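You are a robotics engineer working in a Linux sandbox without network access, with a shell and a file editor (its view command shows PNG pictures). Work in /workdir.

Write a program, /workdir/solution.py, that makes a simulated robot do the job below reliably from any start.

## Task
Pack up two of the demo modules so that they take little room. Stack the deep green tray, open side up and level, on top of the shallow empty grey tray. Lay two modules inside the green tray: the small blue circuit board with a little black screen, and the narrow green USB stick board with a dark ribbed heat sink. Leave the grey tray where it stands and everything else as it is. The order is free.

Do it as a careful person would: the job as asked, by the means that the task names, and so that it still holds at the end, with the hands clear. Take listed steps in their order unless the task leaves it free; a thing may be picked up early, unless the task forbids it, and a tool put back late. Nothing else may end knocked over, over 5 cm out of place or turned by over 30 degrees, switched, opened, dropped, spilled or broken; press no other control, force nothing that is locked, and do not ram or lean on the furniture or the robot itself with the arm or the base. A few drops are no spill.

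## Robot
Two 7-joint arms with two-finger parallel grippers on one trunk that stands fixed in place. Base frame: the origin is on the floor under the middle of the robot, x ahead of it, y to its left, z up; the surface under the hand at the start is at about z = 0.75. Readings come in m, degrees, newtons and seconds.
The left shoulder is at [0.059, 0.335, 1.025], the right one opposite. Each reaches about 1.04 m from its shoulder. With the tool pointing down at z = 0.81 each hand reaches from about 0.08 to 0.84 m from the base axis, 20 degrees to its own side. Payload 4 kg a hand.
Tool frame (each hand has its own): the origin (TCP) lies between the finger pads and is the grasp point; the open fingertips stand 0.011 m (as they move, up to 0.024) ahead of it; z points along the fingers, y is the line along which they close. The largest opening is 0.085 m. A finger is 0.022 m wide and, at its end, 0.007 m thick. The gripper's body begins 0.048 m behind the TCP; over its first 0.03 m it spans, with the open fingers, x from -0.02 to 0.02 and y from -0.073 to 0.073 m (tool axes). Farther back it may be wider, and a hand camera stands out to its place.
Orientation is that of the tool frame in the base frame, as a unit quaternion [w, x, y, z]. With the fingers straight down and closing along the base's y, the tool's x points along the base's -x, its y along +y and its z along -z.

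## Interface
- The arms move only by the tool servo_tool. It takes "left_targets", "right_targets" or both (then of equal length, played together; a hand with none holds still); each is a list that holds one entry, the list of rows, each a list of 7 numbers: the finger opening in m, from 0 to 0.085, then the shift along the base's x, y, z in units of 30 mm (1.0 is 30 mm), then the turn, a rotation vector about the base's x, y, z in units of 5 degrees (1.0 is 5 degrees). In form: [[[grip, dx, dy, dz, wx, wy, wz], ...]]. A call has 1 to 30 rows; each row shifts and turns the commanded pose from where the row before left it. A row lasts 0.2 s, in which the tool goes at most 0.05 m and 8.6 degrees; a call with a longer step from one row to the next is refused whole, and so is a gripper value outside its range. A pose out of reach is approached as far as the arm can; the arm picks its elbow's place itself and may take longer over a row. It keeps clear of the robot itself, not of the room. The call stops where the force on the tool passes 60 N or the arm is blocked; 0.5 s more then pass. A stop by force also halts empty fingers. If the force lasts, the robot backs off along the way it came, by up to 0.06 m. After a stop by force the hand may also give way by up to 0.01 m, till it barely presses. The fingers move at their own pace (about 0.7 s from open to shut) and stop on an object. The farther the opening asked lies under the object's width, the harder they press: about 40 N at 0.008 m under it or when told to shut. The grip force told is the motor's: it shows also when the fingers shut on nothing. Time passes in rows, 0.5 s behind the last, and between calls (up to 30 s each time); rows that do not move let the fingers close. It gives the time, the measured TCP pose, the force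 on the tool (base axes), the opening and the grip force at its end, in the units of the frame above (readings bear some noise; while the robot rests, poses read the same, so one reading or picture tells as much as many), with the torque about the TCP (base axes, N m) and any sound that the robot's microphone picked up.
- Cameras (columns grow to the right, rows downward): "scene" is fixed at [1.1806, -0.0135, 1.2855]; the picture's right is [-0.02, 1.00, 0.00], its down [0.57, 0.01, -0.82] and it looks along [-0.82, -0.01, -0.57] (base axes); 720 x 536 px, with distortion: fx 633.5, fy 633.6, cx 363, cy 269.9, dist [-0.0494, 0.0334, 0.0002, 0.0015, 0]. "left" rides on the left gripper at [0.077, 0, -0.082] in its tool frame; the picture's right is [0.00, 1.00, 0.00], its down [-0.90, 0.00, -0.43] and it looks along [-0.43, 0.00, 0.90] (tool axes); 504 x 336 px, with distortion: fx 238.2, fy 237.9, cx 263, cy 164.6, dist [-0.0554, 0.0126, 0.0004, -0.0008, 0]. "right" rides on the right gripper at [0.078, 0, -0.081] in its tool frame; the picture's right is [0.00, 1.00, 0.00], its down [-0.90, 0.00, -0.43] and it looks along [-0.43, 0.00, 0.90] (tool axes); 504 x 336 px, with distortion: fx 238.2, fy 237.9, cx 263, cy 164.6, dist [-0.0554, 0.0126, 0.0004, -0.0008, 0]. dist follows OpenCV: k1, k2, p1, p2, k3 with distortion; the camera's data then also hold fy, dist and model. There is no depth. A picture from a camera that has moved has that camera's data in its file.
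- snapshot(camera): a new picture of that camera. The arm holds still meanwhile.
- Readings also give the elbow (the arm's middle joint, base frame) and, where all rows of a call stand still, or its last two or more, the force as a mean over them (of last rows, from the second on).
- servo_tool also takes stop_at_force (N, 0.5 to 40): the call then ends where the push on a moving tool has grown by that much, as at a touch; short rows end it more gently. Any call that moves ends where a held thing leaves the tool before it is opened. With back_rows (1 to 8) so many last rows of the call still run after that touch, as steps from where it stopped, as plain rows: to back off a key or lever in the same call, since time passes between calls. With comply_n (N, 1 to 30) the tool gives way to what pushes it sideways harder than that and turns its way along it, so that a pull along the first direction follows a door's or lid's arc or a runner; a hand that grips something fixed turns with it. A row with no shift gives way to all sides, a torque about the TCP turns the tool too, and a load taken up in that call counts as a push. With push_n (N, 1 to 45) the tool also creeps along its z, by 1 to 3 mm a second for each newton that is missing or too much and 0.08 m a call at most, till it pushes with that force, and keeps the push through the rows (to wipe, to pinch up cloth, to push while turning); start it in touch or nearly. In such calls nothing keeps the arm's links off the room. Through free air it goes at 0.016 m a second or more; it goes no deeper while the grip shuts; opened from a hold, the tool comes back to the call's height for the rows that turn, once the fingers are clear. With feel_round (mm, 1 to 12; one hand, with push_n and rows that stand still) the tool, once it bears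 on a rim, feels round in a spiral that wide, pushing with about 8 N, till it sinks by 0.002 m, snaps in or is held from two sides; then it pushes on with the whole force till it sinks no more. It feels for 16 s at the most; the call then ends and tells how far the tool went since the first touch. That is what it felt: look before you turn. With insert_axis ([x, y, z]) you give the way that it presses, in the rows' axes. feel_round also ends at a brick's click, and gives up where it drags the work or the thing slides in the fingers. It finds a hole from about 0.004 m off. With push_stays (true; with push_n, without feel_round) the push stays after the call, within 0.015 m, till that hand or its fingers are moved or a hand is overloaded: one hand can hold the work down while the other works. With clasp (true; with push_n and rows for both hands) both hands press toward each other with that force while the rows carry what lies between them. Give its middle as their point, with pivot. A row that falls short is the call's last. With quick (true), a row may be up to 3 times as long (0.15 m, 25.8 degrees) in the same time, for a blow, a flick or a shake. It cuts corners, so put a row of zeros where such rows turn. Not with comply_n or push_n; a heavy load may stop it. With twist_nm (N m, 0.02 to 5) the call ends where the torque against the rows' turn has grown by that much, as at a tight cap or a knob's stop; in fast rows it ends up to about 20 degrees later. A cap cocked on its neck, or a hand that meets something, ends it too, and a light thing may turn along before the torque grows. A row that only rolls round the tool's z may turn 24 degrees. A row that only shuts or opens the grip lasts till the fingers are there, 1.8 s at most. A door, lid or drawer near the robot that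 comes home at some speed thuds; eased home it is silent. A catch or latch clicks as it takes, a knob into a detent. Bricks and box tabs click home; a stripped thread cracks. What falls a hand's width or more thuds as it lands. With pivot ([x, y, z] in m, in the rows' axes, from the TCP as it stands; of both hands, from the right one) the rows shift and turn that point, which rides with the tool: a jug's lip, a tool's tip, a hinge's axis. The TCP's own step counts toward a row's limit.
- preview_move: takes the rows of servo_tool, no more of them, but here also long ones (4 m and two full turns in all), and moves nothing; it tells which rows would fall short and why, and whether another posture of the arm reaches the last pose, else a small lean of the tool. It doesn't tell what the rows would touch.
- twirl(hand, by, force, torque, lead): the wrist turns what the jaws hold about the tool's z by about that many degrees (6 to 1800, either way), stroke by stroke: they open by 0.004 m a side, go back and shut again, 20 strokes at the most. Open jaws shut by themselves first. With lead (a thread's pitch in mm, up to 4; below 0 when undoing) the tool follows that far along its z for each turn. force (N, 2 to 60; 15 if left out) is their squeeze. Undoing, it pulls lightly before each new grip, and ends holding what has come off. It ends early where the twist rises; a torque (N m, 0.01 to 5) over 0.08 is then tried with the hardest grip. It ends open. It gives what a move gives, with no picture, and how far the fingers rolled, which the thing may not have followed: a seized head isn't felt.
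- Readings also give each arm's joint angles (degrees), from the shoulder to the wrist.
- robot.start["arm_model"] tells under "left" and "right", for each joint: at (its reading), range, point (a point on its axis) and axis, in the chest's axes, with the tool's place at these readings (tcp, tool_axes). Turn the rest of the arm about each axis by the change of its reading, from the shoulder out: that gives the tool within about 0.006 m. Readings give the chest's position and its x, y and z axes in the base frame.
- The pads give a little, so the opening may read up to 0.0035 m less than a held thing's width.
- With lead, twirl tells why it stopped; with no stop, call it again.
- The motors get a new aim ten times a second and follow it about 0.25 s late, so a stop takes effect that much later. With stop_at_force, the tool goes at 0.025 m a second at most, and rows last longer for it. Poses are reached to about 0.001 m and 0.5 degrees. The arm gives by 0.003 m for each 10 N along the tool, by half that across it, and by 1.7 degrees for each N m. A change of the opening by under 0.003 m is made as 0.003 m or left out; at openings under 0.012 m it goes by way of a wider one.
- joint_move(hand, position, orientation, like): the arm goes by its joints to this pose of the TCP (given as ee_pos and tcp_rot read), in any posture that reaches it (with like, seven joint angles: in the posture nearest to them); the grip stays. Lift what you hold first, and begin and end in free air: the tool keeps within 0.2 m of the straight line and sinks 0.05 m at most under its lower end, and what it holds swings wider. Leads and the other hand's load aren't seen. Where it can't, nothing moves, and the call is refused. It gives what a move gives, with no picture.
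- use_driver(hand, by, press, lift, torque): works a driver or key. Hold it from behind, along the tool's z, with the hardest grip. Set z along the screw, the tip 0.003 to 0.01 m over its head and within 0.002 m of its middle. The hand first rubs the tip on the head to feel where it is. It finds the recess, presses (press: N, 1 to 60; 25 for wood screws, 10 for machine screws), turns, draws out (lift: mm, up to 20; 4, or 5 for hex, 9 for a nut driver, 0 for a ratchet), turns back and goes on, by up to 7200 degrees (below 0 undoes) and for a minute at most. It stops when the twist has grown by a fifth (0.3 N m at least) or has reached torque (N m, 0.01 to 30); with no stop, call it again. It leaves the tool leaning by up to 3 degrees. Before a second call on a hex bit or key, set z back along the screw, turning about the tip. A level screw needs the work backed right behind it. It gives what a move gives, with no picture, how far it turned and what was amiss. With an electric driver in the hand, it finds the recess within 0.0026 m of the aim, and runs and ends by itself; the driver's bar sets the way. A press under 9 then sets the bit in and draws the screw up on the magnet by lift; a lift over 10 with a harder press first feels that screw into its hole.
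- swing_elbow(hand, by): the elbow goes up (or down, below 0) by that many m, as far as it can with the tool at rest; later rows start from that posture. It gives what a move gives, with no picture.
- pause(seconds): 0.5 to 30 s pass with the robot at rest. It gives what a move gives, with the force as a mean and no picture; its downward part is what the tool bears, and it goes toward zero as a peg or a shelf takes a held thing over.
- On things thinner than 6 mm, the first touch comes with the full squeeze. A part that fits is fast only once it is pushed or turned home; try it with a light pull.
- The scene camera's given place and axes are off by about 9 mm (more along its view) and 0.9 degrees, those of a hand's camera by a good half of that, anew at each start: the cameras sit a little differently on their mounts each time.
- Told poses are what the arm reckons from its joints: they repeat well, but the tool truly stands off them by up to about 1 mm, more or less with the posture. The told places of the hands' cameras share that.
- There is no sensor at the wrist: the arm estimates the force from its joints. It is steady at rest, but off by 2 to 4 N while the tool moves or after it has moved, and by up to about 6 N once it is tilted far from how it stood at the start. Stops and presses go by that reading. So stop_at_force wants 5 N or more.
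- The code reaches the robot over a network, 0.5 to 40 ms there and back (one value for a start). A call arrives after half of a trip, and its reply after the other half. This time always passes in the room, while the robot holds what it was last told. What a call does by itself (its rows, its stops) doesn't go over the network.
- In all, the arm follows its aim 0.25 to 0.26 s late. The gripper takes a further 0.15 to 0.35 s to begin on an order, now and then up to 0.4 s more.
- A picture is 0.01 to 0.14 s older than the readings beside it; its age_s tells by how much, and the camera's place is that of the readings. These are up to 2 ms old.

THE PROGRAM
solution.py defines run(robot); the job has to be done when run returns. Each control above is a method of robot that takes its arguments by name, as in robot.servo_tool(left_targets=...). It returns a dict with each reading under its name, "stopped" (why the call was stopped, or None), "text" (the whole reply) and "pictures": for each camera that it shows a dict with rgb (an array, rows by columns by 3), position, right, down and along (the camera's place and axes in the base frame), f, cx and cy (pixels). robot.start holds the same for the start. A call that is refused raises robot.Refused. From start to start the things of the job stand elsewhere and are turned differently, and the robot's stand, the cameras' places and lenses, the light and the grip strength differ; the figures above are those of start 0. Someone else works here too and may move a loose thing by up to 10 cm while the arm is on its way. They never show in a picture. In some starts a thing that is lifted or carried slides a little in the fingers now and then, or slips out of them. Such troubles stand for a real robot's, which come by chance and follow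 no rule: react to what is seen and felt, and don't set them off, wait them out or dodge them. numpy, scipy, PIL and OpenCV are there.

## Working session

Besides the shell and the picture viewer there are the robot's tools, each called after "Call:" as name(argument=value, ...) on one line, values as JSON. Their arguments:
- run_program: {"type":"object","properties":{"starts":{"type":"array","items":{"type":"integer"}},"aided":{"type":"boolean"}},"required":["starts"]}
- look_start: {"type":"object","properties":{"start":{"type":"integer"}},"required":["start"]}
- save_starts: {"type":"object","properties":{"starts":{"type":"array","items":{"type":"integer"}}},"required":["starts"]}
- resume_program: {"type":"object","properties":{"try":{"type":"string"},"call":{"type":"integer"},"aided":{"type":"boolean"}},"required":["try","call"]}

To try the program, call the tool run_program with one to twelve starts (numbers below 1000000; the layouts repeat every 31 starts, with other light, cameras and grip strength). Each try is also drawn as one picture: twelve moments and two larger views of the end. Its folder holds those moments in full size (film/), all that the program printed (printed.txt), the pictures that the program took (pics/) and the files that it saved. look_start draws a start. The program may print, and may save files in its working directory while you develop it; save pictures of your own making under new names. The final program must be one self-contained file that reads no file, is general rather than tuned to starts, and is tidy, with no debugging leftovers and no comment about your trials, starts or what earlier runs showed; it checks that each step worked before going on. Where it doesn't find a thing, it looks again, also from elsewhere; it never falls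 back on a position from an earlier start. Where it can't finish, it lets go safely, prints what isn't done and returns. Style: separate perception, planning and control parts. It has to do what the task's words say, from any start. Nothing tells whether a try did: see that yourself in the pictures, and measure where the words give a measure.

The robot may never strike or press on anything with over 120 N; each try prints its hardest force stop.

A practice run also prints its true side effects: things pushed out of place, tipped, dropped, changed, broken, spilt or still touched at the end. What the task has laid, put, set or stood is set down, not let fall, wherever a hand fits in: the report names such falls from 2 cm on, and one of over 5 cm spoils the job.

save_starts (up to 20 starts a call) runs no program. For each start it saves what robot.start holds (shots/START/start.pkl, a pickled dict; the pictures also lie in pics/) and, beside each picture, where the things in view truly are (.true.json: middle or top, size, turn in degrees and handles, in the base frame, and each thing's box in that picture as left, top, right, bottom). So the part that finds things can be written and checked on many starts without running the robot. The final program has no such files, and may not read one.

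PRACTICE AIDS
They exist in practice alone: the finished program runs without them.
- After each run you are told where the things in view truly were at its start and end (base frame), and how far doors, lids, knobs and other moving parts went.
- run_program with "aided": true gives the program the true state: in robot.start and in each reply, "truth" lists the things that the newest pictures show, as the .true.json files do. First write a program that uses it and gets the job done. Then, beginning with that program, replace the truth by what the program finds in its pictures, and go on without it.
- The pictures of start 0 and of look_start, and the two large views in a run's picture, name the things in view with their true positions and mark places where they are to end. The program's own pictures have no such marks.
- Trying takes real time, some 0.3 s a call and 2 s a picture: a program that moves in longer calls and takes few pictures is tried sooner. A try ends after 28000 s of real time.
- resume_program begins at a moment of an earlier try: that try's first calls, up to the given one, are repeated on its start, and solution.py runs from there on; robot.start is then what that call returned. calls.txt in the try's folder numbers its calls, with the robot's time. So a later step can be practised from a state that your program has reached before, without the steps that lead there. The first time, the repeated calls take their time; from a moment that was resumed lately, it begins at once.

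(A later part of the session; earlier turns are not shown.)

```bash
cd /workdir; cat src/a_base.py src/b_things.py src/e_plan.py
```

```text
"""Lay the blue board and the USB stick board in the green tray, then stack it on the grey tray.

The file has five parts: known geometry, perception, planning, control and the job itself.
Lengths are in metres, angles in degrees, and poses are 4 x 4 matrices in the base frame.
"""
import copy
import functools
import itertools
from dataclasses import dataclass, replace

import cv2
import numpy as np
from scipy import ndimage, optimize, spatial
from scipy.sparse import csgraph
from scipy.spatial.transform import Rotation

# ======================================================================================
# Geometry: frames, the hand and the things of the job
# ======================================================================================

TABLE = 0.750
UP = np.array([0.0, 0.0, 1.0])

WIDEST = 0.085
PAD_HALF = 0.011
CAMERA_AT = np.array([0.077, 0.0, -0.0815])
CAMERA_AXES = np.array([[0.0, 1.0, 0.0], [-0.9026, 0.0, -0.4305], [-0.4305, 0.0, 0.9026]])


def wrap(angle, period=360.0):
    return (angle + period / 2) % period - period / 2


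def bearing(vector):
    return np.degrees(np.arctan2(vector[1], vector[0]))


def flat(angle):
    """The level unit vector with this bearing."""
    return np.array([np.cos(np.radians(angle)), np.sin(np.radians(angle)), 0.0])


def turn(vector):
    """The matrix of a rotation vector."""
    return Rotation.from_rotvec(vector, degrees=True).as_matrix()


def frame(origin, axes=np.eye(3)):
    pose = np.eye(4)
    pose[:3, :3], pose[:3, 3] = axes, origin
    return pose


def carry(pose, points):
    """Points given in a pose's frame, expressed in the frame outside it."""
    return np.asarray(points) @ pose[:3, :3].T + pose[:3, 3]


def inverse(pose):
    return np.linalg.inv(pose)


def corners(box):
    """The corners of a box (x0, x1, y0, y1, z0, z1)."""
    return np.array(list(itertools.product(box[0:2], box[2:4], box[4:6])))


def fingertip(opening):
    """How far the fingertips stand ahead of the TCP; the fingers swing on an arc."""
    return np.sqrt(0.0575 ** 2 - (opening / 2 - 0.0057) ** 2) - 0.033


def finger_boxes(opening):
    """Boxes round the fingers and their links, in the tool frame."""
    y, z = opening / 2, fingertip(opening)
    one_side = [(-0.011, 0.011, y, y + 0.008, z - 0.010, z),
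                (-0.011, 0.011, y, y + 0.013, z - 0.024, z - 0.010),
                (-0.013, 0.013, y, y + 0.018, z - 0.036, z - 0.024),
                (-0.019, 0.019, y, y + 0.018, z - 0.059, z - 0.036),
                (-0.014, 0.014, y, y + 0.025, z - 0.046, z - 0.036),
                (-0.014, 0.014, y, y + 0.032, z - 0.059, z - 0.046),
                (-0.020, 0.020, 0.0, max(0.062, y + 0.031), -0.095, min(-0.045, z - 0.059))]
    return one_side + [(a, b, -d, -c, e, f) for a, b, c, d, e, f in one_side]


def hand_boxes(opening):
    """Boxes round the whole hand: fingers, palm, wrist and camera."""
    return finger_boxes(opening) + [(-0.038, 0.038, -0.043, 0.043, -0.142, -0.075),
                                    (-0.046, 0.046, -0.046, 0.046, -0.330, -0.142),
                                    (0.030, 0.100, -0.045, 0.045, -0.130, -0.060)]

@dataclass(frozen=True, eq=False)
class Thing:
    """A thing as coloured boxes. Its origin is the middle of its foot; x runs along its length.

    holds lists the places along x where the fingers may take it, the best one first.
    """
    name: str
    size: np.ndarray
    boxes: np.ndarray
    colours: np.ndarray
    is_tray: bool
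    holds: tuple

    @property
    def hull(self):
        x, y, z = self.size
        return -x / 2, x / 2, -y / 2, y / 2, 0.0, z

    def middle(self, pose):
        return carry(pose, UP * self.size[2] / 2)

    def outline(self, pose):
        return carry(pose, corners(self.hull))

    def bottom(self, pose):
        return self.outline(pose)[:, 2].min()

    def standing(self, place, floor, axes):
        """The pose with these axes that has its middle over a place and its lowest corner on a floor."""
        pose = frame(np.zeros(3), axes)
        return frame([*(place[:2] - self.middle(pose)[:2]), floor - self.bottom(pose)], axes)

    def shift(self, pose, other):
        """How far its corners lie apart, at most, between two poses."""
        return np.linalg.norm(self.outline(pose) - self.outline(other), axis=1).max()


def build(name, size, parts, holds, is_tray=False):
    """A Thing from parts: a box in mm and the colours, in full light, of its top, sides[ and underside]."""
    return Thing(name, np.array(size) / 1000, np.array([part[0] for part in parts], np.float32) / 1000,
                 np.array([(part[1], part[2], part[-1]) for part in parts], np.float32), is_tray, holds)


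def build_tray(name, side, height, wall, floor, shades):
    """A square tray; the shades are those of its rim, outside, inside, floor edge and floor."""
    rim, outside, inside, edge, middle = shades
    half = side / 2
    parts = [((-half + 1, half - 1, -half + 1, half - 1, 0, floor), edge, outside)]
    for share, inset in ((0.4, 0.1), (0.75, 0.2), (1.0, 0.35)):
        shade, inner = np.add(edge, share * np.subtract(middle, edge)), half * (1 - inset)
        parts += [((-inner, inner, -inner, inner, 1, floor + inset), shade, shade)]
    for outer, inner, shade in ((half, half - wall / 2, outside), (half - wall / 2, half - wall, inside)):
        for low, high in ((-outer, -inner), (inner, outer)):
            parts += [((low, high, -outer, outer, 0, height), rim, shade),
                      ((-outer, outer, low, high, 0, height), rim, shade)]
    return build(name, (side, side, height), parts, (0.0, -0.02, 0.02), is_tray=True)


def build_board():
    blue, olive, pale, black = (28, 58, 112), (108, 126, 54), (110, 130, 122), (6, 6, 6)
    white, steel, shadow = (200, 205, 210), (135, 132, 125), (22, 24, 22)
    parts = [((-32.5, 32.5, -14.3, 14.3, 12.4, 14), blue, pale, shadow),
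             ((-32.5, 32.5, -14.3, 14.3, 1.5, 3), shadow, (70, 95, 40), olive),
             ((-26, 26, -10, 13, 3, 12.4), shadow, shadow),
             ((-35.5, -30, -4, 7, 3.5, 5), (70, 68, 70), (70, 68, 70)),
             ((-11.7, 14.2, -11.3, 11.3, 14, 15.4), black, black),
             ((-15.2, 15, -12.1, 12.1, 14, 15.3), steel, shadow),
             ((18.3, 27.1, -4.4, 4.4, 14, 16.5), (150, 140, 120), steel)]
    parts += [((-25.5, -20.1, y - 1.7, y + 1.7, 14, 15.7), (195, 188, 175), white) for y in (-6.5, 0, 6.5)]
    for x, y in itertools.product((-28.6, 28.6), (-10.7, 10.7)):
        parts += [((x - 3, x + 3, y - 3, y + 3, 13.9, 14.1), white, white),
                  ((x - 0.9, x + 0.9, y - 0.9, y + 0.9, 13.9, 14.2), shadow, shadow),
                  ((x - 2, x + 2, y - 2, y + 2, 0, 12.4), steel, (90, 88, 80), (40, 40, 38))]
    return build("blue board", (66, 29, 16), parts, (0.0, -0.009, 0.009, -0.018, 0.018))


def build_stick():
    green, light_green, chip = (32, 105, 70), (78, 126, 58), (58, 56, 54)
    metal, plug, groove = (190, 186, 178), (140, 128, 112), (78, 73, 68)
    parts = [((-43, 30, -12.7, 12.7, 3.5, 5.1), green, light_green),
             ((30, 43, -6, 6, 4, 7), plug, plug),
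             ((-40, -12, -11, 11, 0, 3.5), metal, metal),
             ((12, 22, -5.5, 5.5, 0.5, 3.5), chip, chip),
             ((-5.5, 7.3, -7, 7, 4.6, 5.7), (180, 182, 155), metal),
             ((-42.8, -5.5, -12, 12, 5.1, 9), groove, metal)]
    parts += [((26.1, 28.9, y - 1.4, y + 1.4, 4.6, 5.5), (170, 175, 160), metal) for y in (-5.7, 5.7)]
    parts += [((-42.8, -5.5, y - 0.8, y + 0.8, 9, 17.5), (145, 140, 132), (130, 124, 116))
              for y in np.linspace(-11.4, 11.4, 6)]
    parts += [((-42.8, -5.5, y - 0.1, y + 0.1, 5.1, 17.5), plug, metal) for y in (-12.3, 12.3)]
    return build("USB stick board", (86, 26, 17), parts, (-0.019, -0.012, -0.028))


GREEN_WALL, GREEN_FLOOR = 0.003, 0.002
GREEN = build_tray("green tray", 150, 28, GREEN_WALL * 1000, GREEN_FLOOR * 1000,
                   [(42, 60, 46), (66, 92, 73), (33, 62, 42), (21, 44, 27), (41, 82, 49)])
GREY = build_tray("grey tray", 104, 12, 2, 2,
                  [(120, 120, 120), (158, 156, 154), (128, 125, 125), (88, 87, 88), (130, 130, 132)])
BOARD, STICK = build_board(), build_stick()
MODULES = (BOARD, STICK)
THINGS = (GREY, GREEN, *MODULES)


# ======================================================================================
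# Planning: where the hand goes to look, to grip, to carry and to set down
# ======================================================================================

WRIST = 0.3095
SHORTEST, LONGEST = 0.290, 0.720
SWIVEL = 100
HOVER = 0.065
ROOM = 0.009
LANE = 0.026


@dataclass(frozen=True, eq=False)
class Stance:
    """A pose of the hand in which the fingers close along a level line.

    The heading is the side that the camera is on; the fingers tilt that way from straight down.
    """
    position: np.ndarray
    heading: float
    tilt: float

    @property
    def axes(self):
        (cos_h, cos_t), (sin_h, sin_t) = (wave(np.radians([self.heading, self.tilt])) for wave in (np.cos, np.sin))
        return np.array([[cos_t * cos_h, sin_h, sin_t * cos_h],
                         [cos_t * sin_h, -cos_h, sin_t * sin_h],
                         [sin_t, 0.0, -cos_t]])

    @property
    def pose(self):
        return frame(self.position, self.axes)

    def moved(self, shift):
        return replace(self, position=self.position + shift)

    def at_height(self, z):
        return self.moved(UP * (z - self.position[2]))

    def following(self, before, after):
        """The stance that goes along with a thing which has slid from one pose to another."""
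        change = after @ inverse(before)
        return Stance(carry(change, self.position), self.heading + bearing(change[:3, 0]), self.tilt)


def stance_of(position, axes):
    return Stance(np.asarray(position, float), bearing(axes[:, 1]) + 90,
                  np.degrees(np.arctan2(axes[2, 0], -axes[2, 2])))


@dataclass(frozen=True, eq=False)
class Reach:
    """Which stances one arm can take, judged by how far its wrist is from its shoulder."""
    side: str
    shoulder: np.ndarray

    def outward(self, point):
        return bearing(point - self.shoulder)

    def swivel(self, stance):
        return wrap(stance.heading - self.outward(stance.position))

    def to_wrist(self, stance):
        return stance.position - WRIST * stance.axes[:, 2] - self.shoulder

    def allows(self, stance, margin=0.0):
        """Whether the arm reaches a stance and also the place from which it comes down to it."""
        wrist = self.to_wrist(stance)
        return abs(self.swivel(stance)) <= SWIVEL and all(
            SHORTEST < np.linalg.norm(wrist + UP * lift) < LONGEST - margin for lift in (0, HOVER))

    def awkwardness(self, stance):
        """A cost for being turned, tilted or across the robot's middle."""
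        across = max(0.0, -stance.position[1] * np.sign(self.shoulder[1]))
        return (self.swivel(stance) / 90) ** 2 + abs(stance.tilt) / 30 + across / 0.15

    def drawn_in(self, stance):
        wrist = self.to_wrist(stance)
        excess = np.hypot(*wrist[:2]) - np.sqrt((LONGEST + 0.005) ** 2 - wrist[2] ** 2)
        return stance.moved(-max(excess, 0) * flat(bearing(wrist)))

    def between(self, start, goal, step, swivel=None):
        """Stances along the line to a goal, turning the way round that keeps the wrist untwisted."""
        first = self.outward(start.position) + (self.swivel(start) if swivel is None else swivel)
        change = np.array([self.outward(goal.position) + self.swivel(goal) - first, goal.tilt - start.tilt])
        way = goal.position - start.position
        count = int(max(np.linalg.norm(way) / step, np.linalg.norm(change) / min(7.5, 300 * step))) + 1
        return [self.drawn_in(Stance(start.position + share * way, *([first, start.tilt] + share * change)))
                for share in np.arange(1, count + 1) / count]

    def rest(self):
        return Stance(self.shoulder + [0.36, 0.08 * np.sign(self.shoulder[1]), 0.02], 0.0, 10.0)

    def watching(self, point, height=0.24, sight=CAMERA_AXES[2], swivel=0.0):
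        """A stance that has the camera this high over a point, and the point on a line of sight."""
        for tilt in range(20, 63, 3):
            stance = Stance(point, self.outward(point) + swivel, tilt)
            ray = stance.axes @ sight
            stance = stance.moved(ray / ray[2] * height - stance.axes @ CAMERA_AT)
            if np.linalg.norm(self.to_wrist(stance)) < LONGEST - 0.02:
                break
        return stance


def survey_ring(stance):
    """Stances round a first one that give views for telling heights."""
    ahead, left = flat(stance.heading), flat(stance.heading + 90)
    return [stance.moved(a * ahead + b * left)
            for a, b in ((0.015, 0.03), (-0.035, 0.045), (-0.07, 0.0), (-0.035, -0.045), (0.015, -0.03))]


def pillars(tops, cell=0.004):
    """Points that fill the room from each of these points down to the table."""
    heights = np.arange(0, tops[:, 2].max(initial=TABLE) - TABLE, cell)
    points = (tops[:, None] - heights[:, None] * UP).reshape(-1, 3)
    points = points[points[:, 2] > TABLE]
    return points[np.unique(np.round(points / cell), axis=0, return_index=True)[1]]


def body_points(thing, pose):
    """Points that fill a module, or the walls of a tray."""
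    grid = np.array(list(itertools.product(*(np.linspace(low, high, int((high - low) / 0.004) + 2)
                                             for low, high in np.reshape(thing.hull, (3, 2))))))
    if thing.is_tray:
        grid = grid[np.abs(grid[:, :2]).max(axis=1) > thing.size[0] / 2 - 0.0045]
    return carry(pose, grid)


def depth_outside(points, pose, boxes):
    """For each point, how far it is from the nearest of some boxes; below zero inside one."""
    local, boxes = carry(inverse(pose), points)[:, None], np.asarray(boxes)
    beyond = np.maximum(boxes[:, 0::2] - local, local - boxes[:, 1::2])
    return (np.linalg.norm(np.maximum(beyond, 0), axis=2) + np.minimum(beyond.max(axis=2), 0)).min(axis=1)


def gap(points, pose, boxes):
    """The least distance between points and boxes, counted up to 0.02."""
    bounds = np.asarray(boxes).reshape(-1, 3, 2)
    local = carry(inverse(pose), points)
    near = np.all((local > bounds.min(axis=(0, 2)) - 0.02) & (local < bounds.max(axis=(0, 2)) + 0.02), axis=1)
    return depth_outside(points[near], pose, boxes).min(initial=0.02)


def crowding(distance, wanted=ROOM):
    """A cost for having less room than wanted."""
    return (max(0.0, wanted - distance) / 0.003) ** 2 if distance > 0.0005 else np.inf


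def cheapest(options, surcharge):
    """The least sum of an option's cost and its surcharge, and that option (None if none will do)."""
    least, best = np.inf, None
    for cost, option in sorted(options, key=lambda pair: pair[0]):
        if cost >= least:
            break
        total = cost + surcharge(option)
        if total < least:
            least, best = total, option
    return least, best


@dataclass(frozen=True, eq=False)
class Grip:
    """A way to take a thing. skew is how far a module must turn to lie square between the pads."""
    reach: Reach
    stance: Stance
    width: float
    opening: float
    skew: float = 0.0

    def squared(self, pose):
        """The thing's pose once the fingers have closed on it."""
        return frame(self.stance.position, turn(UP * self.skew)) @ frame(-self.stance.position) @ pose

    def resembles(self, other):
        a, b = self.stance, other.stance
        return (self.reach is other.reach and np.linalg.norm(a.position - b.position) < 0.012
                and abs(wrap(a.heading - b.heading)) < 12 and abs(a.tilt - b.tilt) < 12)


@functools.lru_cache(maxsize=None)
def bite(tilt, width):
    """How far ahead of the TCP the pads' lowest centimetre lies, and how far below it they end."""
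    pad = np.array(list(itertools.product(np.linspace(-PAD_HALF, PAD_HALF, 12), [0.0],
                                          fingertip(width) - np.linspace(0, 0.03, 16))))
    pad = pad @ Stance(np.zeros(3), 0.0, tilt).axes.T
    return pad[pad[:, 2] < pad[:, 2].min() + 0.010, 0].mean(), -pad[:, 2].min()


def pinches(reaches, point, lowest, heading, width):
    """The reachable stances that close on a point with the fingertips at a height, by arm and tilt."""
    for tilt in range(0, 51, 5):
        ahead, below = bite(tilt, width)
        stance = Stance(point - ahead * flat(heading), heading, tilt).at_height(lowest + below)
        yield from ((reach, stance) for reach in reaches if reach.allows(stance))


def module_grips(reaches, module, pose):
    """Grips across a module's width, askew if need be, or from end to end; each with a cost."""
    half_height = np.ptp(corners(module.hull) @ (turn(lean(pose)) @ pose[:3, :3])[2]) / 2
    for quarter in range(4):
        square = bearing(pose[:3, 0]) + 90 * quarter
        width = np.ptp(module.outline(pose) @ flat(square + 90))
        if width > WIDEST - 0.014:
            continue
        if quarter % 2:
            ways = itertools.product([0.0], range(-10, 11, 5), [0.007], [0.014, 0.02])
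        else:
            ways = itertools.product(module.holds, range(-30, 31, 5), [0.003, 0.006], [0.011, 0.018])
        for hold, skew, rise, play in ways:
            point = carry(pose, [hold, 0, module.size[2] / 2])
            slant = np.radians(abs(skew))
            opening = min(WIDEST, width / np.cos(slant) + 2 * PAD_HALF * np.tan(slant) + play)
            cost = ((skew / 14) ** 2 + abs(hold - module.holds[0]) / 0.012 + rise / 0.004
                    + 2.0 * (quarter % 2) + 1.0 * (play < 0.015))
            for reach, stance in pinches(reaches, point, point[2] - half_height + rise, square + skew, width):
                yield cost + reach.awkwardness(stance), Grip(reach, stance, width, opening, skew)


def tray_grips(reaches, tray, pose):
    """Pinches of a tray's wall; each with a cost."""
    for quarter, hold in itertools.product(range(4), tray.holds):
        wall = pose @ frame(np.zeros(3), turn(UP * 90 * quarter))
        point = carry(wall, [hold, (tray.size[1] - GREEN_WALL) / 2, tray.size[2] / 2])
        for heading in bearing(wall[:3, 0]) + np.array([0, 180]):
            for reach, stance in pinches(reaches, point, point[2] - 0.007, heading, GREEN_WALL):
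                cost = abs(hold) / 0.01 + stance.tilt / 30 + reach.awkwardness(stance)
                yield cost, Grip(reach, stance, GREEN_WALL, 0.025)


def spots_in_tray(pose, module):
    """Places for a module in the green tray as (cost, middle, bearing); those that leave most room are cheapest."""
    end = 0.053 - module.size[0] / 2
    for yaw, along, across in itertools.product(range(0, 360, 45), end * np.array([-1.5, -1, 0, 1, 1.5]),
                                                LANE * np.array([-1.3, -1, -0.7, 0, 0.7, 1, 1.3])):
        cost = abs(abs(along) - end) / 0.015 + abs(abs(across) - LANE) / 0.012 + 3.0 * (yaw % 90 != 0)
        middle = carry(pose, along * flat(yaw) + across * flat(yaw + 90) + UP * GREEN_FLOOR)
        yield cost, middle, bearing(pose[:3, 0]) + yaw


def spots_on_tray(pose):
    """Places for the green tray on the grey one as (cost, middle, bearing); square on is cheapest."""
    for yaw in range(0, 360, 15):
        yield 3.0 * (yaw % 90 != 0), carry(pose, UP * GREY.size[2]), bearing(pose[:3, 0]) + yaw


def release_opening(width):
    return min(WIDEST, max(width + 0.011, 0.022))


def plan_landing(reach, start, thing, held, width, spots, obstacles):
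    """The cost and the stance for setting a held thing down level; held is its pose in the tool frame."""
    now = start.pose @ held
    upright = turn(-lean(now)) @ UP @ start.axes
    tilt = np.degrees(np.arctan2(upright[0], -upright[2]))
    yaw = bearing((Stance(np.zeros(3), 0.0, tilt).pose @ held)[:3, 0])
    options = []
    for cost, middle, goal_yaw in spots:
        stance = Stance(np.zeros(3), goal_yaw - yaw, tilt)
        pose = stance.pose @ held
        stance = stance.moved(thing.standing(middle, middle[2], pose[:3, :3])[:3, 3] - pose[:3, 3])
        if reach.allows(stance):
            effort = abs(wrap(stance.heading - start.heading)) / 90
            effort += np.linalg.norm(stance.position - start.position) / 0.15
            options.append((cost + effort + reach.awkwardness(stance), stance))
    hand = hand_boxes(release_opening(width))
    return cheapest(options, lambda stance: crowding(gap(obstacles, stance.pose, hand))
                    + crowding(gap(obstacles, stance.pose @ held, [thing.hull])))


def plan_grip(reaches, thing, pose, obstacles, spots, obstacles_at_spots, failed):
    """The best grip that also lets the thing be set down on one of the spots, or None."""
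    own = body_points(thing, pose)
    landings = {}

    def surcharge(grip):
        tool, tip = grip.stance.pose, fingertip(grip.width)
        sweep = (-PAD_HALF, PAD_HALF, -grip.opening / 2, grip.opening / 2, tip - 0.024, tip)
        cost = 6.0 * sum(grip.resembles(other) for other in failed)
        cost += crowding(gap(obstacles, tool, hand_boxes(grip.opening) + [sweep]))
        if cost < np.inf:
            cost += crowding(gap(own, tool, hand_boxes(grip.opening)), 0.005)
        if cost == np.inf:
            return cost
        squared = grip.squared(pose)
        if grip.skew:
            cost += min(crowding(gap(obstacles, squared, [thing.hull]), 0.004), 6.0)
        held = inverse(tool) @ squared
        key = grip.reach, *np.round(held[:3].ravel() / 0.03)
        if key not in landings:
            landings[key] = plan_landing(grip.reach, grip.stance, thing, held, grip.width, spots,
                                         obstacles_at_spots)[0]
        return cost + max(0.0, landings[key] - 4) / 2

    grips = tray_grips if thing.is_tray else module_grips
    return cheapest(grips(reaches, thing, pose), surcharge)[1]


def plan_route(reach, start, goal, thing, held, width, obstacles):
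    """Stances that carry a held thing from over start to over goal, as low as is clear of everything."""
    hand = hand_boxes(width)
    room = 2 * ROOM if thing.is_tray else ROOM

    def lifted(stance, level):
        return stance.moved(UP * (level - thing.bottom(stance.pose @ held)))

    def clear(stance):
        return (gap(obstacles, stance.pose @ held, [thing.hull]) > room
                and gap(obstacles, stance.pose, hand) > ROOM / 2)

    detours = [None] + [start.moved(length * flat(angle)) for length in (0.06, 0.14) for angle in range(0, 360, 45)]
    detours[1:] = sorted((via for via in detours[1:] if reach.allows(via)),
                         key=lambda via: np.linalg.norm(via.position - goal.position))
    lowest = thing.bottom(goal.pose @ held) + room
    for level, via in itertools.product(lowest + np.arange(0.002, 0.08, 0.003), detours):
        stops = [lifted(stance, level) for stance in (start, via, goal) if stance is not None]
        if all(clear(stance) for a, b in zip(stops, stops[1:]) for stance in reach.between(a, b, 0.01)):
            return stops
    return None
```

```bash
cd /workdir; cat src/c_percep.py src/d_stereo.py; cat dev/tail.py
```

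```text
# ======================================================================================
# Perception: pictures in, poses and heights out
# ======================================================================================

WOOD = np.array([208.0, 198.0, 176.0], np.float32)
TINT = np.array([[0.333, 0.333, 0.333], [-0.5, -0.3, 0.8], [-0.7, 1.4, -0.7]], np.float32).T
RESTING = (0, 1, 5)
FREE = (0, 1, 2, 3, 4, 5)
FINE = (2.5, 1.5, 1)
LIES = tuple(turn([roll, 0, 0]) for roll in (0, 180, 90, -90))


def features(rgb):
    """Log brightness, blueness and greenness: a change of exposure only shifts the first."""
    return np.log(np.maximum(rgb, 0) + np.float32(20)) @ TINT


def blur(image, sigma):
    return cv2.GaussianBlur(image, (0, 0), sigma, borderType=cv2.BORDER_REPLICATE)


def spread(image, known, sigma):
    """A smooth image that follows the known pixels and fills in the others."""
    weight = known.astype(np.float32)[..., None]
    both = np.concatenate([image * weight, weight], axis=2)
    both = blur(both, sigma) + 0.01 * blur(both, 3 * sigma) + 1e-5 * both.mean(axis=(0, 1))
    return both[..., :-1] / np.maximum(both[..., -1:], 1e-12)


def sample(image, pixels):
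    """The image's values at an array of (column, row) places; zero outside it."""
    grid = np.asarray(pixels, np.float32)
    values = cv2.remap(image, grid.reshape(-1, *grid.shape[-2:]), None, cv2.INTER_LINEAR)
    return values.reshape(grid.shape[:-1] + image.shape[2:])


def to_pixels(lens, local):
    return local[..., :2] / np.maximum(local[..., 2:], 0.01) * lens[[0, 1], [0, 1]] + lens[:2, 2]


def white_balance(rgb):
    """Channel gains that give the bright part of a picture the tint of the table's wood."""
    pixels = rgb.reshape(-1, 3).astype(np.float32)
    pixels = pixels[pixels.max(axis=1) < 253]
    level = pixels.mean(axis=1)
    gains = WOOD / np.median(pixels[level >= np.percentile(level, 85)], axis=0)
    return np.clip(gains / gains.mean(), 0.85, 1.15)


class View:
    """An undistorted picture, the pinhole camera that took it, and which pixels show the room."""

    def __init__(self, picture, gains, mount_error=np.eye(4), opening=None):
        self.lens = np.array([[picture["f"], 0, picture["cx"]],
                              [0, picture.get("fy", picture["f"]), picture["cy"]], [0, 0, 1.0]])
        dist = np.array(picture.get("dist", np.zeros(5)), float)
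        self.rgb = cv2.undistort(picture["rgb"], self.lens, dist).astype(np.float32) * np.float32(gains)
        self.open = cv2.undistort(np.ones(self.rgb.shape[:2], np.float32), self.lens, dist)
        axes = np.column_stack([picture[name] for name in ("right", "down", "along")])
        told = frame(picture["position"], Rotation.from_matrix(axes).as_matrix())
        self.pose = told @ mount_error
        self.tool = told @ inverse(frame(CAMERA_AT, CAMERA_AXES.T))
        if opening is not None:
            for box in finger_boxes(opening):
                self.hide(carry(self.tool, corners(box)))

    def hide(self, points):
        """Leave out the pixels that a convex body with these corners covers."""
        outline = cv2.convexHull(np.round(self.project(points)).astype(np.int32))
        cv2.fillConvexPoly(self.open, outline, 0)
        cv2.polylines(self.open, [outline], True, 0, 4)

    def without(self, bodies):
        view = copy.copy(self)
        view.open = self.open.copy()
        for points in bodies:
            view.hide(points)
        return view

    def project(self, points):
        return to_pixels(self.lens, (np.asarray(points) - self.pose[:3, 3]) @ self.pose[:3, :3])

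    def rays(self, pixels):
        plane = (pixels - self.lens[:2, 2]) / self.lens[[0, 1], [0, 1]]
        return np.concatenate([plane, np.ones_like(plane[..., :1])], axis=-1) @ self.pose[:3, :3].T

    def at_height(self, pixels, z):
        """Where the pixels' rays come down to a height."""
        rays = self.rays(pixels)
        return self.pose[:3, 3] + rays * ((z - self.pose[2, 3]) / np.minimum(rays[..., 2], -0.05))[..., None]


def find_mount_error(views):
    """How a hand camera sits off its told place, from where its wide open fingers show.

    The fingers keep their place in all pictures, so the brightest value of each pixel shows
    them against a light ground. Gives None while one of their edges lacks contrast.
    """
    brightest = np.max([view.rgb.mean(axis=2) for view in views], axis=0)
    y, z = WIDEST / 2, fingertip(WIDEST)
    edges = [((0.0103, y + 0.0015, z - 0.0007), (0.0103, y + 0.0055, z - 0.0007), (0, 0, 1)),
             ((-0.006, y, z), (0.007, y, z), (0, -1, 0)),
             ((-PAD_HALF, y, z - 0.006), (-PAD_HALF, y, z - 0.033), (0, -1, 0))]
    points = np.concatenate([np.linspace(start, end, 12) for start, end, _ in edges])
    outward = np.repeat([out for _, _, out in edges], 12, axis=0)
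    points, outward = (np.concatenate([one, one * [1, -1, 1]]) @ CAMERA_AXES.T
                       for one in (points - CAMERA_AT, outward))

    def contrast(errors, span):
        """For errors (shift in mm, roll), how much lighter it is just outside each edge than inside."""
        errors = np.atleast_2d(errors)
        rolls = turn(errors[:, 3:] * UP)
        outside, inside = (sample(brightest, to_pixels(views[0].lens, (
            points + side * span * outward - errors[:, None, :3] / 1000) @ rolls)) for side in (1, -1))
        return ((outside - inside) / (outside + inside + 20)).reshape(len(errors), 6, -1).mean(axis=2)

    grid = np.array(list(itertools.product(range(-14, 15, 2), range(-14, 15, 2), range(-22, 23, 2), [0.0])))
    error = grid[np.argmax(contrast(grid, 0.002).sum(axis=1))]
    for span in (0.0015, 0.0006):
        error = optimize.minimize(lambda trial: -contrast(trial, span).sum(), error, method="Nelder-Mead",
                                  options={"initial_simplex": error + 0.7 * np.eye(5, 4)}).x
    if np.any(contrast(error, 0.002) < [0.12, 0.45, 0.35] * 2):
        return None
    return frame(error[:3] / 1000, turn(error[3] * UP))


def cast(thing, pose, origins, rays):
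    """For rays toward a thing at a pose: whether they hit it, how far along, and the colour there."""
    origins, rays = carry(inverse(pose), origins).astype(np.float32), rays @ pose[:3, :3]
    slope = (1 / np.where(np.abs(rays) < 1e-9, 1e-9, rays)).astype(np.float32)
    enter, leave = [], []
    for axis in range(3):
        low, high = ((thing.boxes[:, 2 * axis + end] - origins[..., axis, None]) * slope[..., axis, None]
                     for end in (0, 1))
        enter.append(np.minimum(low, high))
        leave.append(np.maximum(low, high))
    first = np.maximum.reduce(enter)
    first[(first >= np.minimum.reduce(leave)) | (first < 0)] = np.inf
    box = first.argmin(axis=-1)[..., None]
    depth = np.take_along_axis(first, box, -1)[..., 0]
    axis = np.argmax([np.take_along_axis(one, box, -1)[..., 0] for one in enter], axis=0)
    outward = -np.sign(np.take_along_axis(rays, axis[..., None], -1)[..., 0])
    light = 0.45 + 0.55 * np.maximum(outward * pose[2, axis], 0)
    face = np.where(axis == 2, np.where(outward > 0, 0, 2), 1)
    return np.isfinite(depth), depth, thing.colours[box[..., 0], face] * light[..., None]


class Patch:
    """A thing drawn at a pose over its surroundings in one view, to be compared with that view."""

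    def __init__(self, view, thing, pose, sigma):
        self.view, self.usable = view, False
        hull = view.project(thing.outline(pose))
        low, high = np.maximum(hull.min(axis=0), 0), np.minimum(hull.max(axis=0), view.open.shape[::-1])
        if np.any(high - low < 4):
            return
        self.step = step = max(0.4, np.linalg.norm(high - low) / (130 if thing.is_tray else 85))
        self.origin = low - (3 * sigma + 6) * step
        pixels = np.dstack(np.meshgrid(*(np.arange(a, b, step) for a, b in zip(self.origin, high + low - self.origin))))
        jitter = np.random.default_rng(0).uniform(-step / 2, step / 2, pixels.shape)
        eye = view.pose[:3, 3]
        hit, depth, colour = cast(thing, pose, eye, view.rays(pixels + jitter))
        shown = sample(view.open, pixels) > 0.99
        if (hit & shown).sum() < 60:
            return
        gap, nearest = ndimage.distance_transform_edt(~hit, return_indices=True)
        crop = np.mean([sample(view.rgb, pixels + np.array(shift) * step)
                        for shift in itertools.product((-0.25, 0.25), repeat=2)], axis=0)
        self.image = spread(crop, shown, sigma)
        ground = spread(crop, shown & (gap > sigma + 1.5), sigma + 1.5)
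        layers = blur(np.dstack([colour * hit[..., None], hit]).astype(np.float32), 0.8 / step)
        layers = spread(layers, shown, sigma)
        drawn, cover = layers[..., :3], layers[..., 3:]
        core = hit & shown & (cover[..., 0] >= min(0.9, np.median(cover[hit & shown])))
        gain = np.median((self.image - (1 - cover) * ground)[core].sum(axis=1) / drawn[core].sum(axis=1))
        used = shown & (gap < 2 * np.hypot(sigma, 0.8 / step) + 1)
        self.points = carry(inverse(pose), eye + view.rays(pixels) * depth[tuple(nearest)][..., None])[used]
        self.expected = features(np.clip(gain, 0.4, 2.2) * drawn + (1 - cover) * ground)[used]
        self.ground, self.core = features(ground)[used], core[used]
        whole = cv2.contourArea(cv2.convexHull(hull.astype(np.float32)))
        self.share = (hit & shown).sum() * step ** 2 / max(whole, 1)
        self.usable = True

    def seen(self, pose):
        """What the view shows at the drawn points, were the thing at this pose."""
        places = (self.view.project(carry(pose, self.points)) - self.origin) / self.step
        return features(sample(self.image, np.clip(places, 0, np.array(self.image.shape[1::-1]) - 1)))

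    def quality(self, pose):
        """The mean of how much of what stands out the drawing explains, and how alike its inside is."""
        seen = self.seen(pose)
        left, whole = (np.sum((seen - other) ** 2) for other in (self.expected, self.ground))
        a, b = (values[self.core] - [values[self.core, 0].mean(), 0, 0] for values in (seen, self.expected))
        explained = 1 - left / max(whole, 1e-6)
        return (explained + 2 * np.sum(a * b) / max(np.sum(a * a) + np.sum(b * b), 1e-6)) / 2


def nudge(thing, pose, change):
    """The pose shifted (mm) and turned (degrees) about the thing's middle, in base axes."""
    middle = thing.middle(pose)
    return frame(middle + change[:3] / 1000, turn(change[3:])) @ frame(-middle) @ pose


@dataclass
class Sighting:
    """A pose, how well it matches (1 at best), and how much of the thing was in view."""
    pose: np.ndarray
    quality: float = 0.0
    share: float = 0.0

    @property
    def sure(self):
        return self.quality > 0.72 and self.share > 0.35


def fit(views, thing, pose, freedom=RESTING, sigmas=(4, 4, 2.5, 1.5, 1)):
    """Move a pose, from coarse to fine, until the drawn thing matches the views best."""
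    steps = np.eye(6)[list(freedom)] * 0.5
    for sigma in (*sigmas, None):
        patches = [patch for patch in (Patch(view, thing, pose, sigma or 1) for view in views) if patch.usable]
        if not patches:
            return Sighting(pose)
        if sigma is None:
            break
        expected = np.concatenate([patch.expected for patch in patches])

        def misfit(trial):
            return np.concatenate([patch.seen(trial) for patch in patches]) - expected

        for _ in range(5):
            residual = misfit(pose)
            size = np.linalg.norm(residual, axis=1, keepdims=True)
            weight = 1 / np.sqrt(1 + (size / max(2.5 * np.median(size), 0.25)) ** 2)
            slopes = np.stack([((misfit(nudge(thing, pose, step)) - residual) * weight).ravel() for step in steps])
            normal = slopes @ slopes.T
            change = -np.linalg.solve(normal + (1e-3 * np.trace(normal) / len(steps) + 1e-9) * np.eye(len(steps)),
                                      slopes @ (residual * weight).ravel()) @ steps
            pose = nudge(thing, pose, np.clip(change, -3 * sigma, 3 * sigma))
            if np.abs(change).max() < 0.05 * sigma:
                break
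    shares = [patch.share for patch in patches]
    return Sighting(pose, np.average([patch.quality(pose) for patch in patches], weights=shares), max(shares))


def propose(view, thing, floor, lie=np.eye(3), count=4):
    """Likely poses of a thing that rests on a level floor, by matching its top view to the picture's."""
    cell = thing.size[0] / 26
    heights = (corners(thing.hull) @ lie.T)[:, 2]
    z = floor + 0.65 * np.ptp(heights)
    rows, columns = view.open.shape
    reach = view.at_height(np.array([[0, 0], [columns, 0], [0, rows], [columns, rows]], float), z)
    low, high = np.maximum(reach.min(axis=0)[:2], [0.1, -1.1]), np.minimum(reach.max(axis=0)[:2], [1.15, 1.1])
    if np.any(high - low < 4 * cell):
        return []
    x, y = np.meshgrid(*(np.arange(a, b, cell) for a, b in zip(low, high)))
    pixels = view.project(np.dstack([x, y, np.full_like(x, z)]))
    span = np.linalg.norm(view.pose[:3, 3] - [*(low + high) / 2, z])
    shown = sample(view.open, pixels) > 0.99
    top = features(sample(blur(view.rgb, max(0.3, 0.3 * cell * view.lens[0, 0] / span)), pixels))
    top = np.where(shown[..., None], top, spread(top, shown, 2) * np.float32([1, 0, 0]))
    power = np.sum(top ** 2, axis=2)

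    side = (np.arange(3 * 45) - 67) * cell / 3
    above = np.dstack([*np.meshgrid(side, side), np.ones((len(side),) * 2)])
    best, best_yaw = np.zeros_like(power), np.zeros_like(power)
    hit, _, colour = cast(thing, thing.standing(np.zeros(2), 0, lie), above, np.broadcast_to(-UP, above.shape))
    sheet = np.dstack([np.where(hit[..., None], colour, WOOD if thing.is_tray else colour[hit].mean(axis=0)), hit])
    for yaw in range(0, 90 if thing.is_tray else 360, 10):
        turned = cv2.warpAffine(sheet.astype(np.float32), cv2.getRotationMatrix2D((67, 67), -yaw, 1),
                                hit.shape, borderMode=cv2.BORDER_REPLICATE)
        small = blur(cv2.resize(turned, (45, 45), interpolation=cv2.INTER_AREA), 0.6)
        mask = (small[..., 3] > 0.5).astype(np.float32)
        mask = cv2.dilate(mask, np.ones((7, 7))) if thing.is_tray else mask
        model = features(small[..., :3])
        usual = np.average(model[..., 0], weights=mask)
        model[..., 0] -= usual
        model *= mask[..., None]
        match = sum(cv2.filter2D(top[..., k], -1, model[..., k], borderType=cv2.BORDER_CONSTANT) for k in range(3))
        energy, level = (cv2.filter2D(image, -1, mask, borderType=cv2.BORDER_CONSTANT)
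                         for image in (power, top[..., 0]))
        off_level = np.maximum(np.abs(level / mask.sum() - usual) - 0.35, 0)
        score = 2 * match / (energy - level ** 2 / mask.sum() + np.sum(model ** 2) + 4 * mask.sum() * off_level ** 2)
        best_yaw[score > best] = yaw
        best = np.maximum(best, score)
    peaks = np.argwhere((best == ndimage.maximum_filter(best, 9)) & (best > 0.2))
    return [thing.standing(np.array([x[peak], y[peak]]), floor, turn(UP * best_yaw[peak]) @ lie)
            for peak in sorted(map(tuple, peaks), key=lambda peak: -best[peak])[:count]]


def detect(view, thing, floor=TABLE, lies=LIES[:1]):
    """What looks like the thing in one view, the best match first."""
    sightings = [fit([view], thing, pose) for lie in lies for pose in propose(view, thing, floor, lie)]
    return sorted((one for one in sightings if one.quality > 0.45 and one.share > 0.25), key=lambda one: -one.quality)


def lean(pose):
    """The turn that would set a thing down flat on its nearest face."""
    sides = np.concatenate([pose[:3, 1:3].T, -pose[:3, 1:3].T])
    return Rotation.align_vectors([UP], [sides[np.argmax(sides[:, 2])]])[0].as_rotvec(degrees=True)


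def plainest(thing, plain, free):
    """Of a fit that kept height and lean and one that didn't, the second only if it is clearly better."""
    apart, better = (0.005, 0.004) if thing.is_tray else (0.013, 0.02)
    return free if thing.shift(plain.pose, free.pose) > apart and free.quality > plain.quality + better else plain


def measure(views, thing, pose, floors_at):
    """The full pose of a thing; floors_at gives the heights that it may rest on at a place."""
    free = fit(views, thing, pose, FREE)
    middle, axes = thing.middle(free.pose), turn(lean(free.pose)) @ free.pose[:3, :3]
    resting = min((thing.standing(middle, floor, axes) for floor in floors_at(thing, middle)),
                  key=lambda one: abs(thing.middle(one)[2] - middle[2]))
    return plainest(thing, fit(views, thing, resting, sigmas=FINE), free)


def raised_points(views, middle, radius=0.22, cell=0.0016):
    """Points of edges and patterns that stand above the table round a place, from several views.

    Each ray from the middle of the cameras gets the height at which the views' edges agree best.
    """
    side = np.arange(-radius, radius, cell)
    ground = np.dstack([*np.meshgrid(middle[0] + side, middle[1] + side), np.full((len(side),) * 2, TABLE)])
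    rays = np.mean([view.pose[:3, 3] for view in views], axis=0) - ground
    rays /= rays[..., 2:]
    heights = np.arange(-0.016, 0.09, 0.002)
    images = []
    for view in views:
        level, shown = features(view.rgb)[..., :1], view.open > 0.99
        images.append(np.dstack([spread(level, shown, 0.9) - spread(level, shown, 2.5),
                                 cv2.erode(view.open, np.ones((7, 7)))]))
    agreement, strength = [], []
    for height in heights:
        taken = np.array([sample(image, view.project(ground + height * rays)) for view, image in zip(views, images)])
        shown = (taken[..., 1] > 0.99).astype(np.float32)
        count = shown.sum(axis=0)
        slopes = np.array(np.gradient(taken[..., 0], axis=(1, 2))) * shown * (count >= 4) / np.maximum(count, 1)
        energy = np.sum(slopes ** 2, axis=(0, 1)) * count
        shared = (np.sum(slopes.sum(axis=1) ** 2, axis=0) * count - energy) / np.maximum(count - 1, 1)
        agreement.append(blur(shared, 1.5) / (blur(energy, 1.5) + 0.00005))
        strength.append(shared)
    best = np.argmax(agreement, axis=0)
    rival = np.max(np.where(np.abs(heights[:, None, None] - heights[best]) > 0.011, agreement, 0), axis=0)
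    agreement, strength = (np.take_along_axis(np.array(one), best[None], 0)[0] for one in (agreement, strength))
    sure = (agreement > np.maximum(0.55, rival + 0.2)) & (strength > 0.3 * ndimage.maximum_filter(strength, 5))
    points = (ground + heights[best][..., None] * rays)[sure]
    low = points[points[:, 2] < TABLE + 0.006, 2]
    points[:, 2] += TABLE + 0.001 - np.median(low) if len(low) > 100 else 0.0
    points = points[points[:, 2] > TABLE + 0.006]
    return points[spatial.KDTree(points).query_ball_point(points, 0.006, return_length=True) >= 5]


def lumps(points, around, count=4):
    """The middles and bearings of the groups of points that are small enough for a module, nearest first."""
    if len(points) == 0:
        return []
    tree = spatial.KDTree(points[:, :2])
    labels = csgraph.connected_components(tree.sparse_distance_matrix(tree, 0.008), directed=False)[1]
    found = []
    for group in (points[labels == label, :2] for label in np.unique(labels)):
        if len(group) >= 15:
            axes = np.linalg.eigh(np.cov(group.T))[1]
            spans = group @ axes
            if np.all(np.ptp(spans, axis=0) < [0.05, 0.11]):
                found.append((axes @ (spans.min(axis=0) + spans.max(axis=0)) / 2, bearing(axes[:, 1])))
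    return sorted(found, key=lambda lump: np.linalg.norm(lump[0] - around[:2]))[:count]


def detect_tumbled(view, module, points, around, floors_at):
    """What looks like a module, lying any way up, where something stands above the table."""
    sightings = []
    for (middle, yaw), lie, flip, slide in itertools.product(lumps(points, around), LIES, (0, 180), (0, -0.02, 0.02)):
        place = middle + slide * flat(yaw)[:2]
        pose = module.standing(place, floors_at(module, place)[0], turn(UP * (yaw + flip)) @ lie)
        sightings.append(fit([view], module, pose, sigmas=(4, 4, 2)))
    return sorted(sightings, key=lambda one: -one.quality)


def brightest_ground(view, around):
    """The middle of the widest bright stretch of table that a view shows near a point."""
    side = np.arange(-0.3, 0.3, 0.01)
    grid = np.dstack([*np.meshgrid(around[0] + side, around[1] + side), np.full((len(side),) * 2, TABLE)])
    light = sample(view.rgb.mean(axis=2) * view.open, view.project(grid))
    return grid.reshape(-1, 3)[np.argmax(ndimage.gaussian_filter(light, 6, mode="constant"))]


class Camera:
    """One camera, with what has been learnt about its colours and its mount."""

    def __init__(self, first_picture):
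        self.gains = white_balance(first_picture["rgb"])
        self.mount_error = np.eye(4)
        self.calibrated = False

    def view(self, picture, opening=None):
        return View(picture, self.gains, self.mount_error, opening)

    def calibrate(self, views):
        error = find_mount_error(views)
        if error is not None:
            self.mount_error, self.calibrated = error, True


# ---------------- development logging ----------------
import pickle, time, traceback
_NAMES = {'blue signer board': BOARD, 'green stick miner': STICK, 'green dice tray': GREEN, 'grey plate tray': GREY}
_T, _LINES, _VIEWS, _STATE = {}, [], [], {'t': 0, 'n': 0, 'pics': 0}
_SHORT = {BOARD: 'board', STICK: 'stick', GREEN: 'green', GREY: 'grey'}
def _say(*a): _LINES.append('%3d %5.1f ' % (_STATE['n'], _STATE['t']) + ' '.join(str(x) for x in a))
def _mm(v): return '(' + ' '.join('%.0f' % (1000 * x) for x in v) + ')'
def _upd(r):
    for t in r.get('truth') or []:
        if t['name'] in _NAMES and 'centre' in t: _T[_NAMES[t['name']]] = t
def _err(th, pose):
    if pose is None: return 'None'
    s = _mm(th.middle(pose)) + ' y%.0f l%.0f' % (bearing(pose[:3, 0]), np.degrees(np.arccos(np.clip(pose[2, 2], -1, 1))))
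    if th in _T:
        t = _T[th]
        s += ' E' + _mm(th.middle(pose) - t['centre']) + '%.0f T%.0f' % (wrap(bearing(pose[:3, 0]) - t['yaw'] - 90 * (th is STICK), 90 if th.is_tray else 360), t['tilt'])
    return s
def _st(s): return _mm(s.position) + ' h%.0f t%.0f' % (s.heading, s.tilt)
class _Proxy:
    def __init__(s, robot): s._r = robot; s.start = robot.start; s.Refused = robot.Refused; _upd(robot.start)
    def __getattr__(s, name):
        def call(**k):
            r = getattr(s._r, name)(**k); _STATE['n'] += 1; _STATE['t'] = r.get('t', _STATE['t']); _upd(r)
            if name == 'snapshot': _STATE['pics'] += 1; _STATE['truth'] = r.get('truth')
            odd = [l for l in r['text'].split('\n') if not l.startswith(('left_', 'right_', 't:', 'chest', 'left joints', 'right joints', 'truth'))]
            if name != 'snapshot' and (r.get('stopped') or any('sound' in l or 'reach' in l for l in odd)): _say('   reply', r.get('stopped'), [l[:150] for l in odd])
            return r
        return call
_fit = fit
_LAST = {}
def fit(views, thing, pose, freedom=RESTING, sigmas=(4, 4, 2.5, 1.5, 1)):
    s = _fit(views, thing, pose, freedom, sigmas); _LAST['fit'] = s
    import sys
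    who = sys._getframe(1).f_code.co_name
    if who == 'fit': who = sys._getframe(2).f_code.co_name + ('F' if freedom == FREE else '')
    if who not in ('<listcomp>', 'detect', 'measure', 'detect_tumbled'): _say('   fit', who, _SHORT[thing], 'q%.2f s%.2f d%.0f' % (s.quality, s.share, 1000 * thing.shift(pose, s.pose)), _err(thing, s.pose))
    return s
_measure = measure
def measure(views, thing, pose, floors):
    s = _measure(views, thing, pose, floors)
    if s.quality > 0.6: _say('   measure', len(views), _SHORT[thing], 'q%.2f s%.2f' % (s.quality, s.share), _err(thing, s.pose))
    return s
def _wrap(owner, name, before=None, after=None):
    f = getattr(owner, name) if owner else globals()[name]
    def g(*a, **k):
        if before: _say(before(*a))
        t0 = time.process_time(); r = f(*a, **k); dt = time.process_time() - t0
        if after:
            m = after(r, *a)
            if m: _say(m, '[%.0fs]' % dt if dt > 3 else '')
        return r
    setattr(owner, name, g) if owner else globals().__setitem__(name, g)
_wrap(Job, 'transfer', before=lambda j, th: 'TRANSFER ' + _SHORT[th])
_wrap(Search, 'inspect', before=lambda j, th, p: ' inspect %s %s' % (_SHORT[th], _mm(p)))
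_wrap(Camera, 'calibrate', after=lambda r, c, v: ' calibrate %d %s %s' % (len(v), c.calibrated, _mm(c.mount_error[:3, 3])))
_wrap(None, 'plan_grip', after=lambda g, *a: ' grip ' + ('None' if g is None else '%s %s w%.0f o%.0f sk%d gap%.0f' % (g.reach.side, _st(g.stance), g.width * 1000, g.opening * 1000, g.skew, 1000 * gap(a[3], g.stance.pose, hand_boxes(g.opening)))))
_wrap(None, 'plan_route', after=lambda r, reach, start, goal, th, held, *a: ' route ' + ('None' if r is None else '%d level %.0f to %s' % (len(r), 1000 * (th.bottom(r[0].pose @ held) - TABLE), _st(goal))))
_wrap(Arm, 'lower', after=lambda r, a, s: '  lowered %.1f F%s' % (1000 * r, a.reading[a.side + '_ft_force']))
_wrap(Arm, 'set_fingers', after=lambda r, a, o: None if o == WIDEST and a.aim[2, 3] > 0.85 else '  fingers %.0f -> %.1f' % (1000 * o, 1000 * a.opening))
_look = Arm.look
def _look2(a):
    v = _look(a)
    _VIEWS.append(dict(n=_STATE['n'], side=a.side, rgb=v.rgb.clip(0, 255).astype(np.uint8), open=(v.open * 255).astype(np.uint8), pose=v.pose, tool=v.tool, lens=v.lens, truth=_STATE.get('truth'), poses={_SHORT[k]: p for k, p in _STATE['job'].table.poses.items()}, opening=a.opening, joints=a.reading[a.side + '_joint angles']))
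    return v
Arm.look = _look2
_init = Job.__init__
def _init2(j, robot): _STATE['job'] = j; _init(j, robot)
Job.__init__ = _init2
_print = print
def print(*a): _say('PRINT', *a); _print(*a)
_run = run
def run(robot):
    try: _run(_Proxy(robot))
    except Exception:
        _say(traceback.format_exc()); _print(traceback.format_exc()[-700:])
    finally:
        _say('END pics', _STATE['pics'])
        open('log.txt', 'w').write('\n'.join(_LINES) + '\n')
        pickle.dump(dict(views=_VIEWS, clutter=_STATE['job'].table.clutter), open('log.pkl', 'wb'))
```

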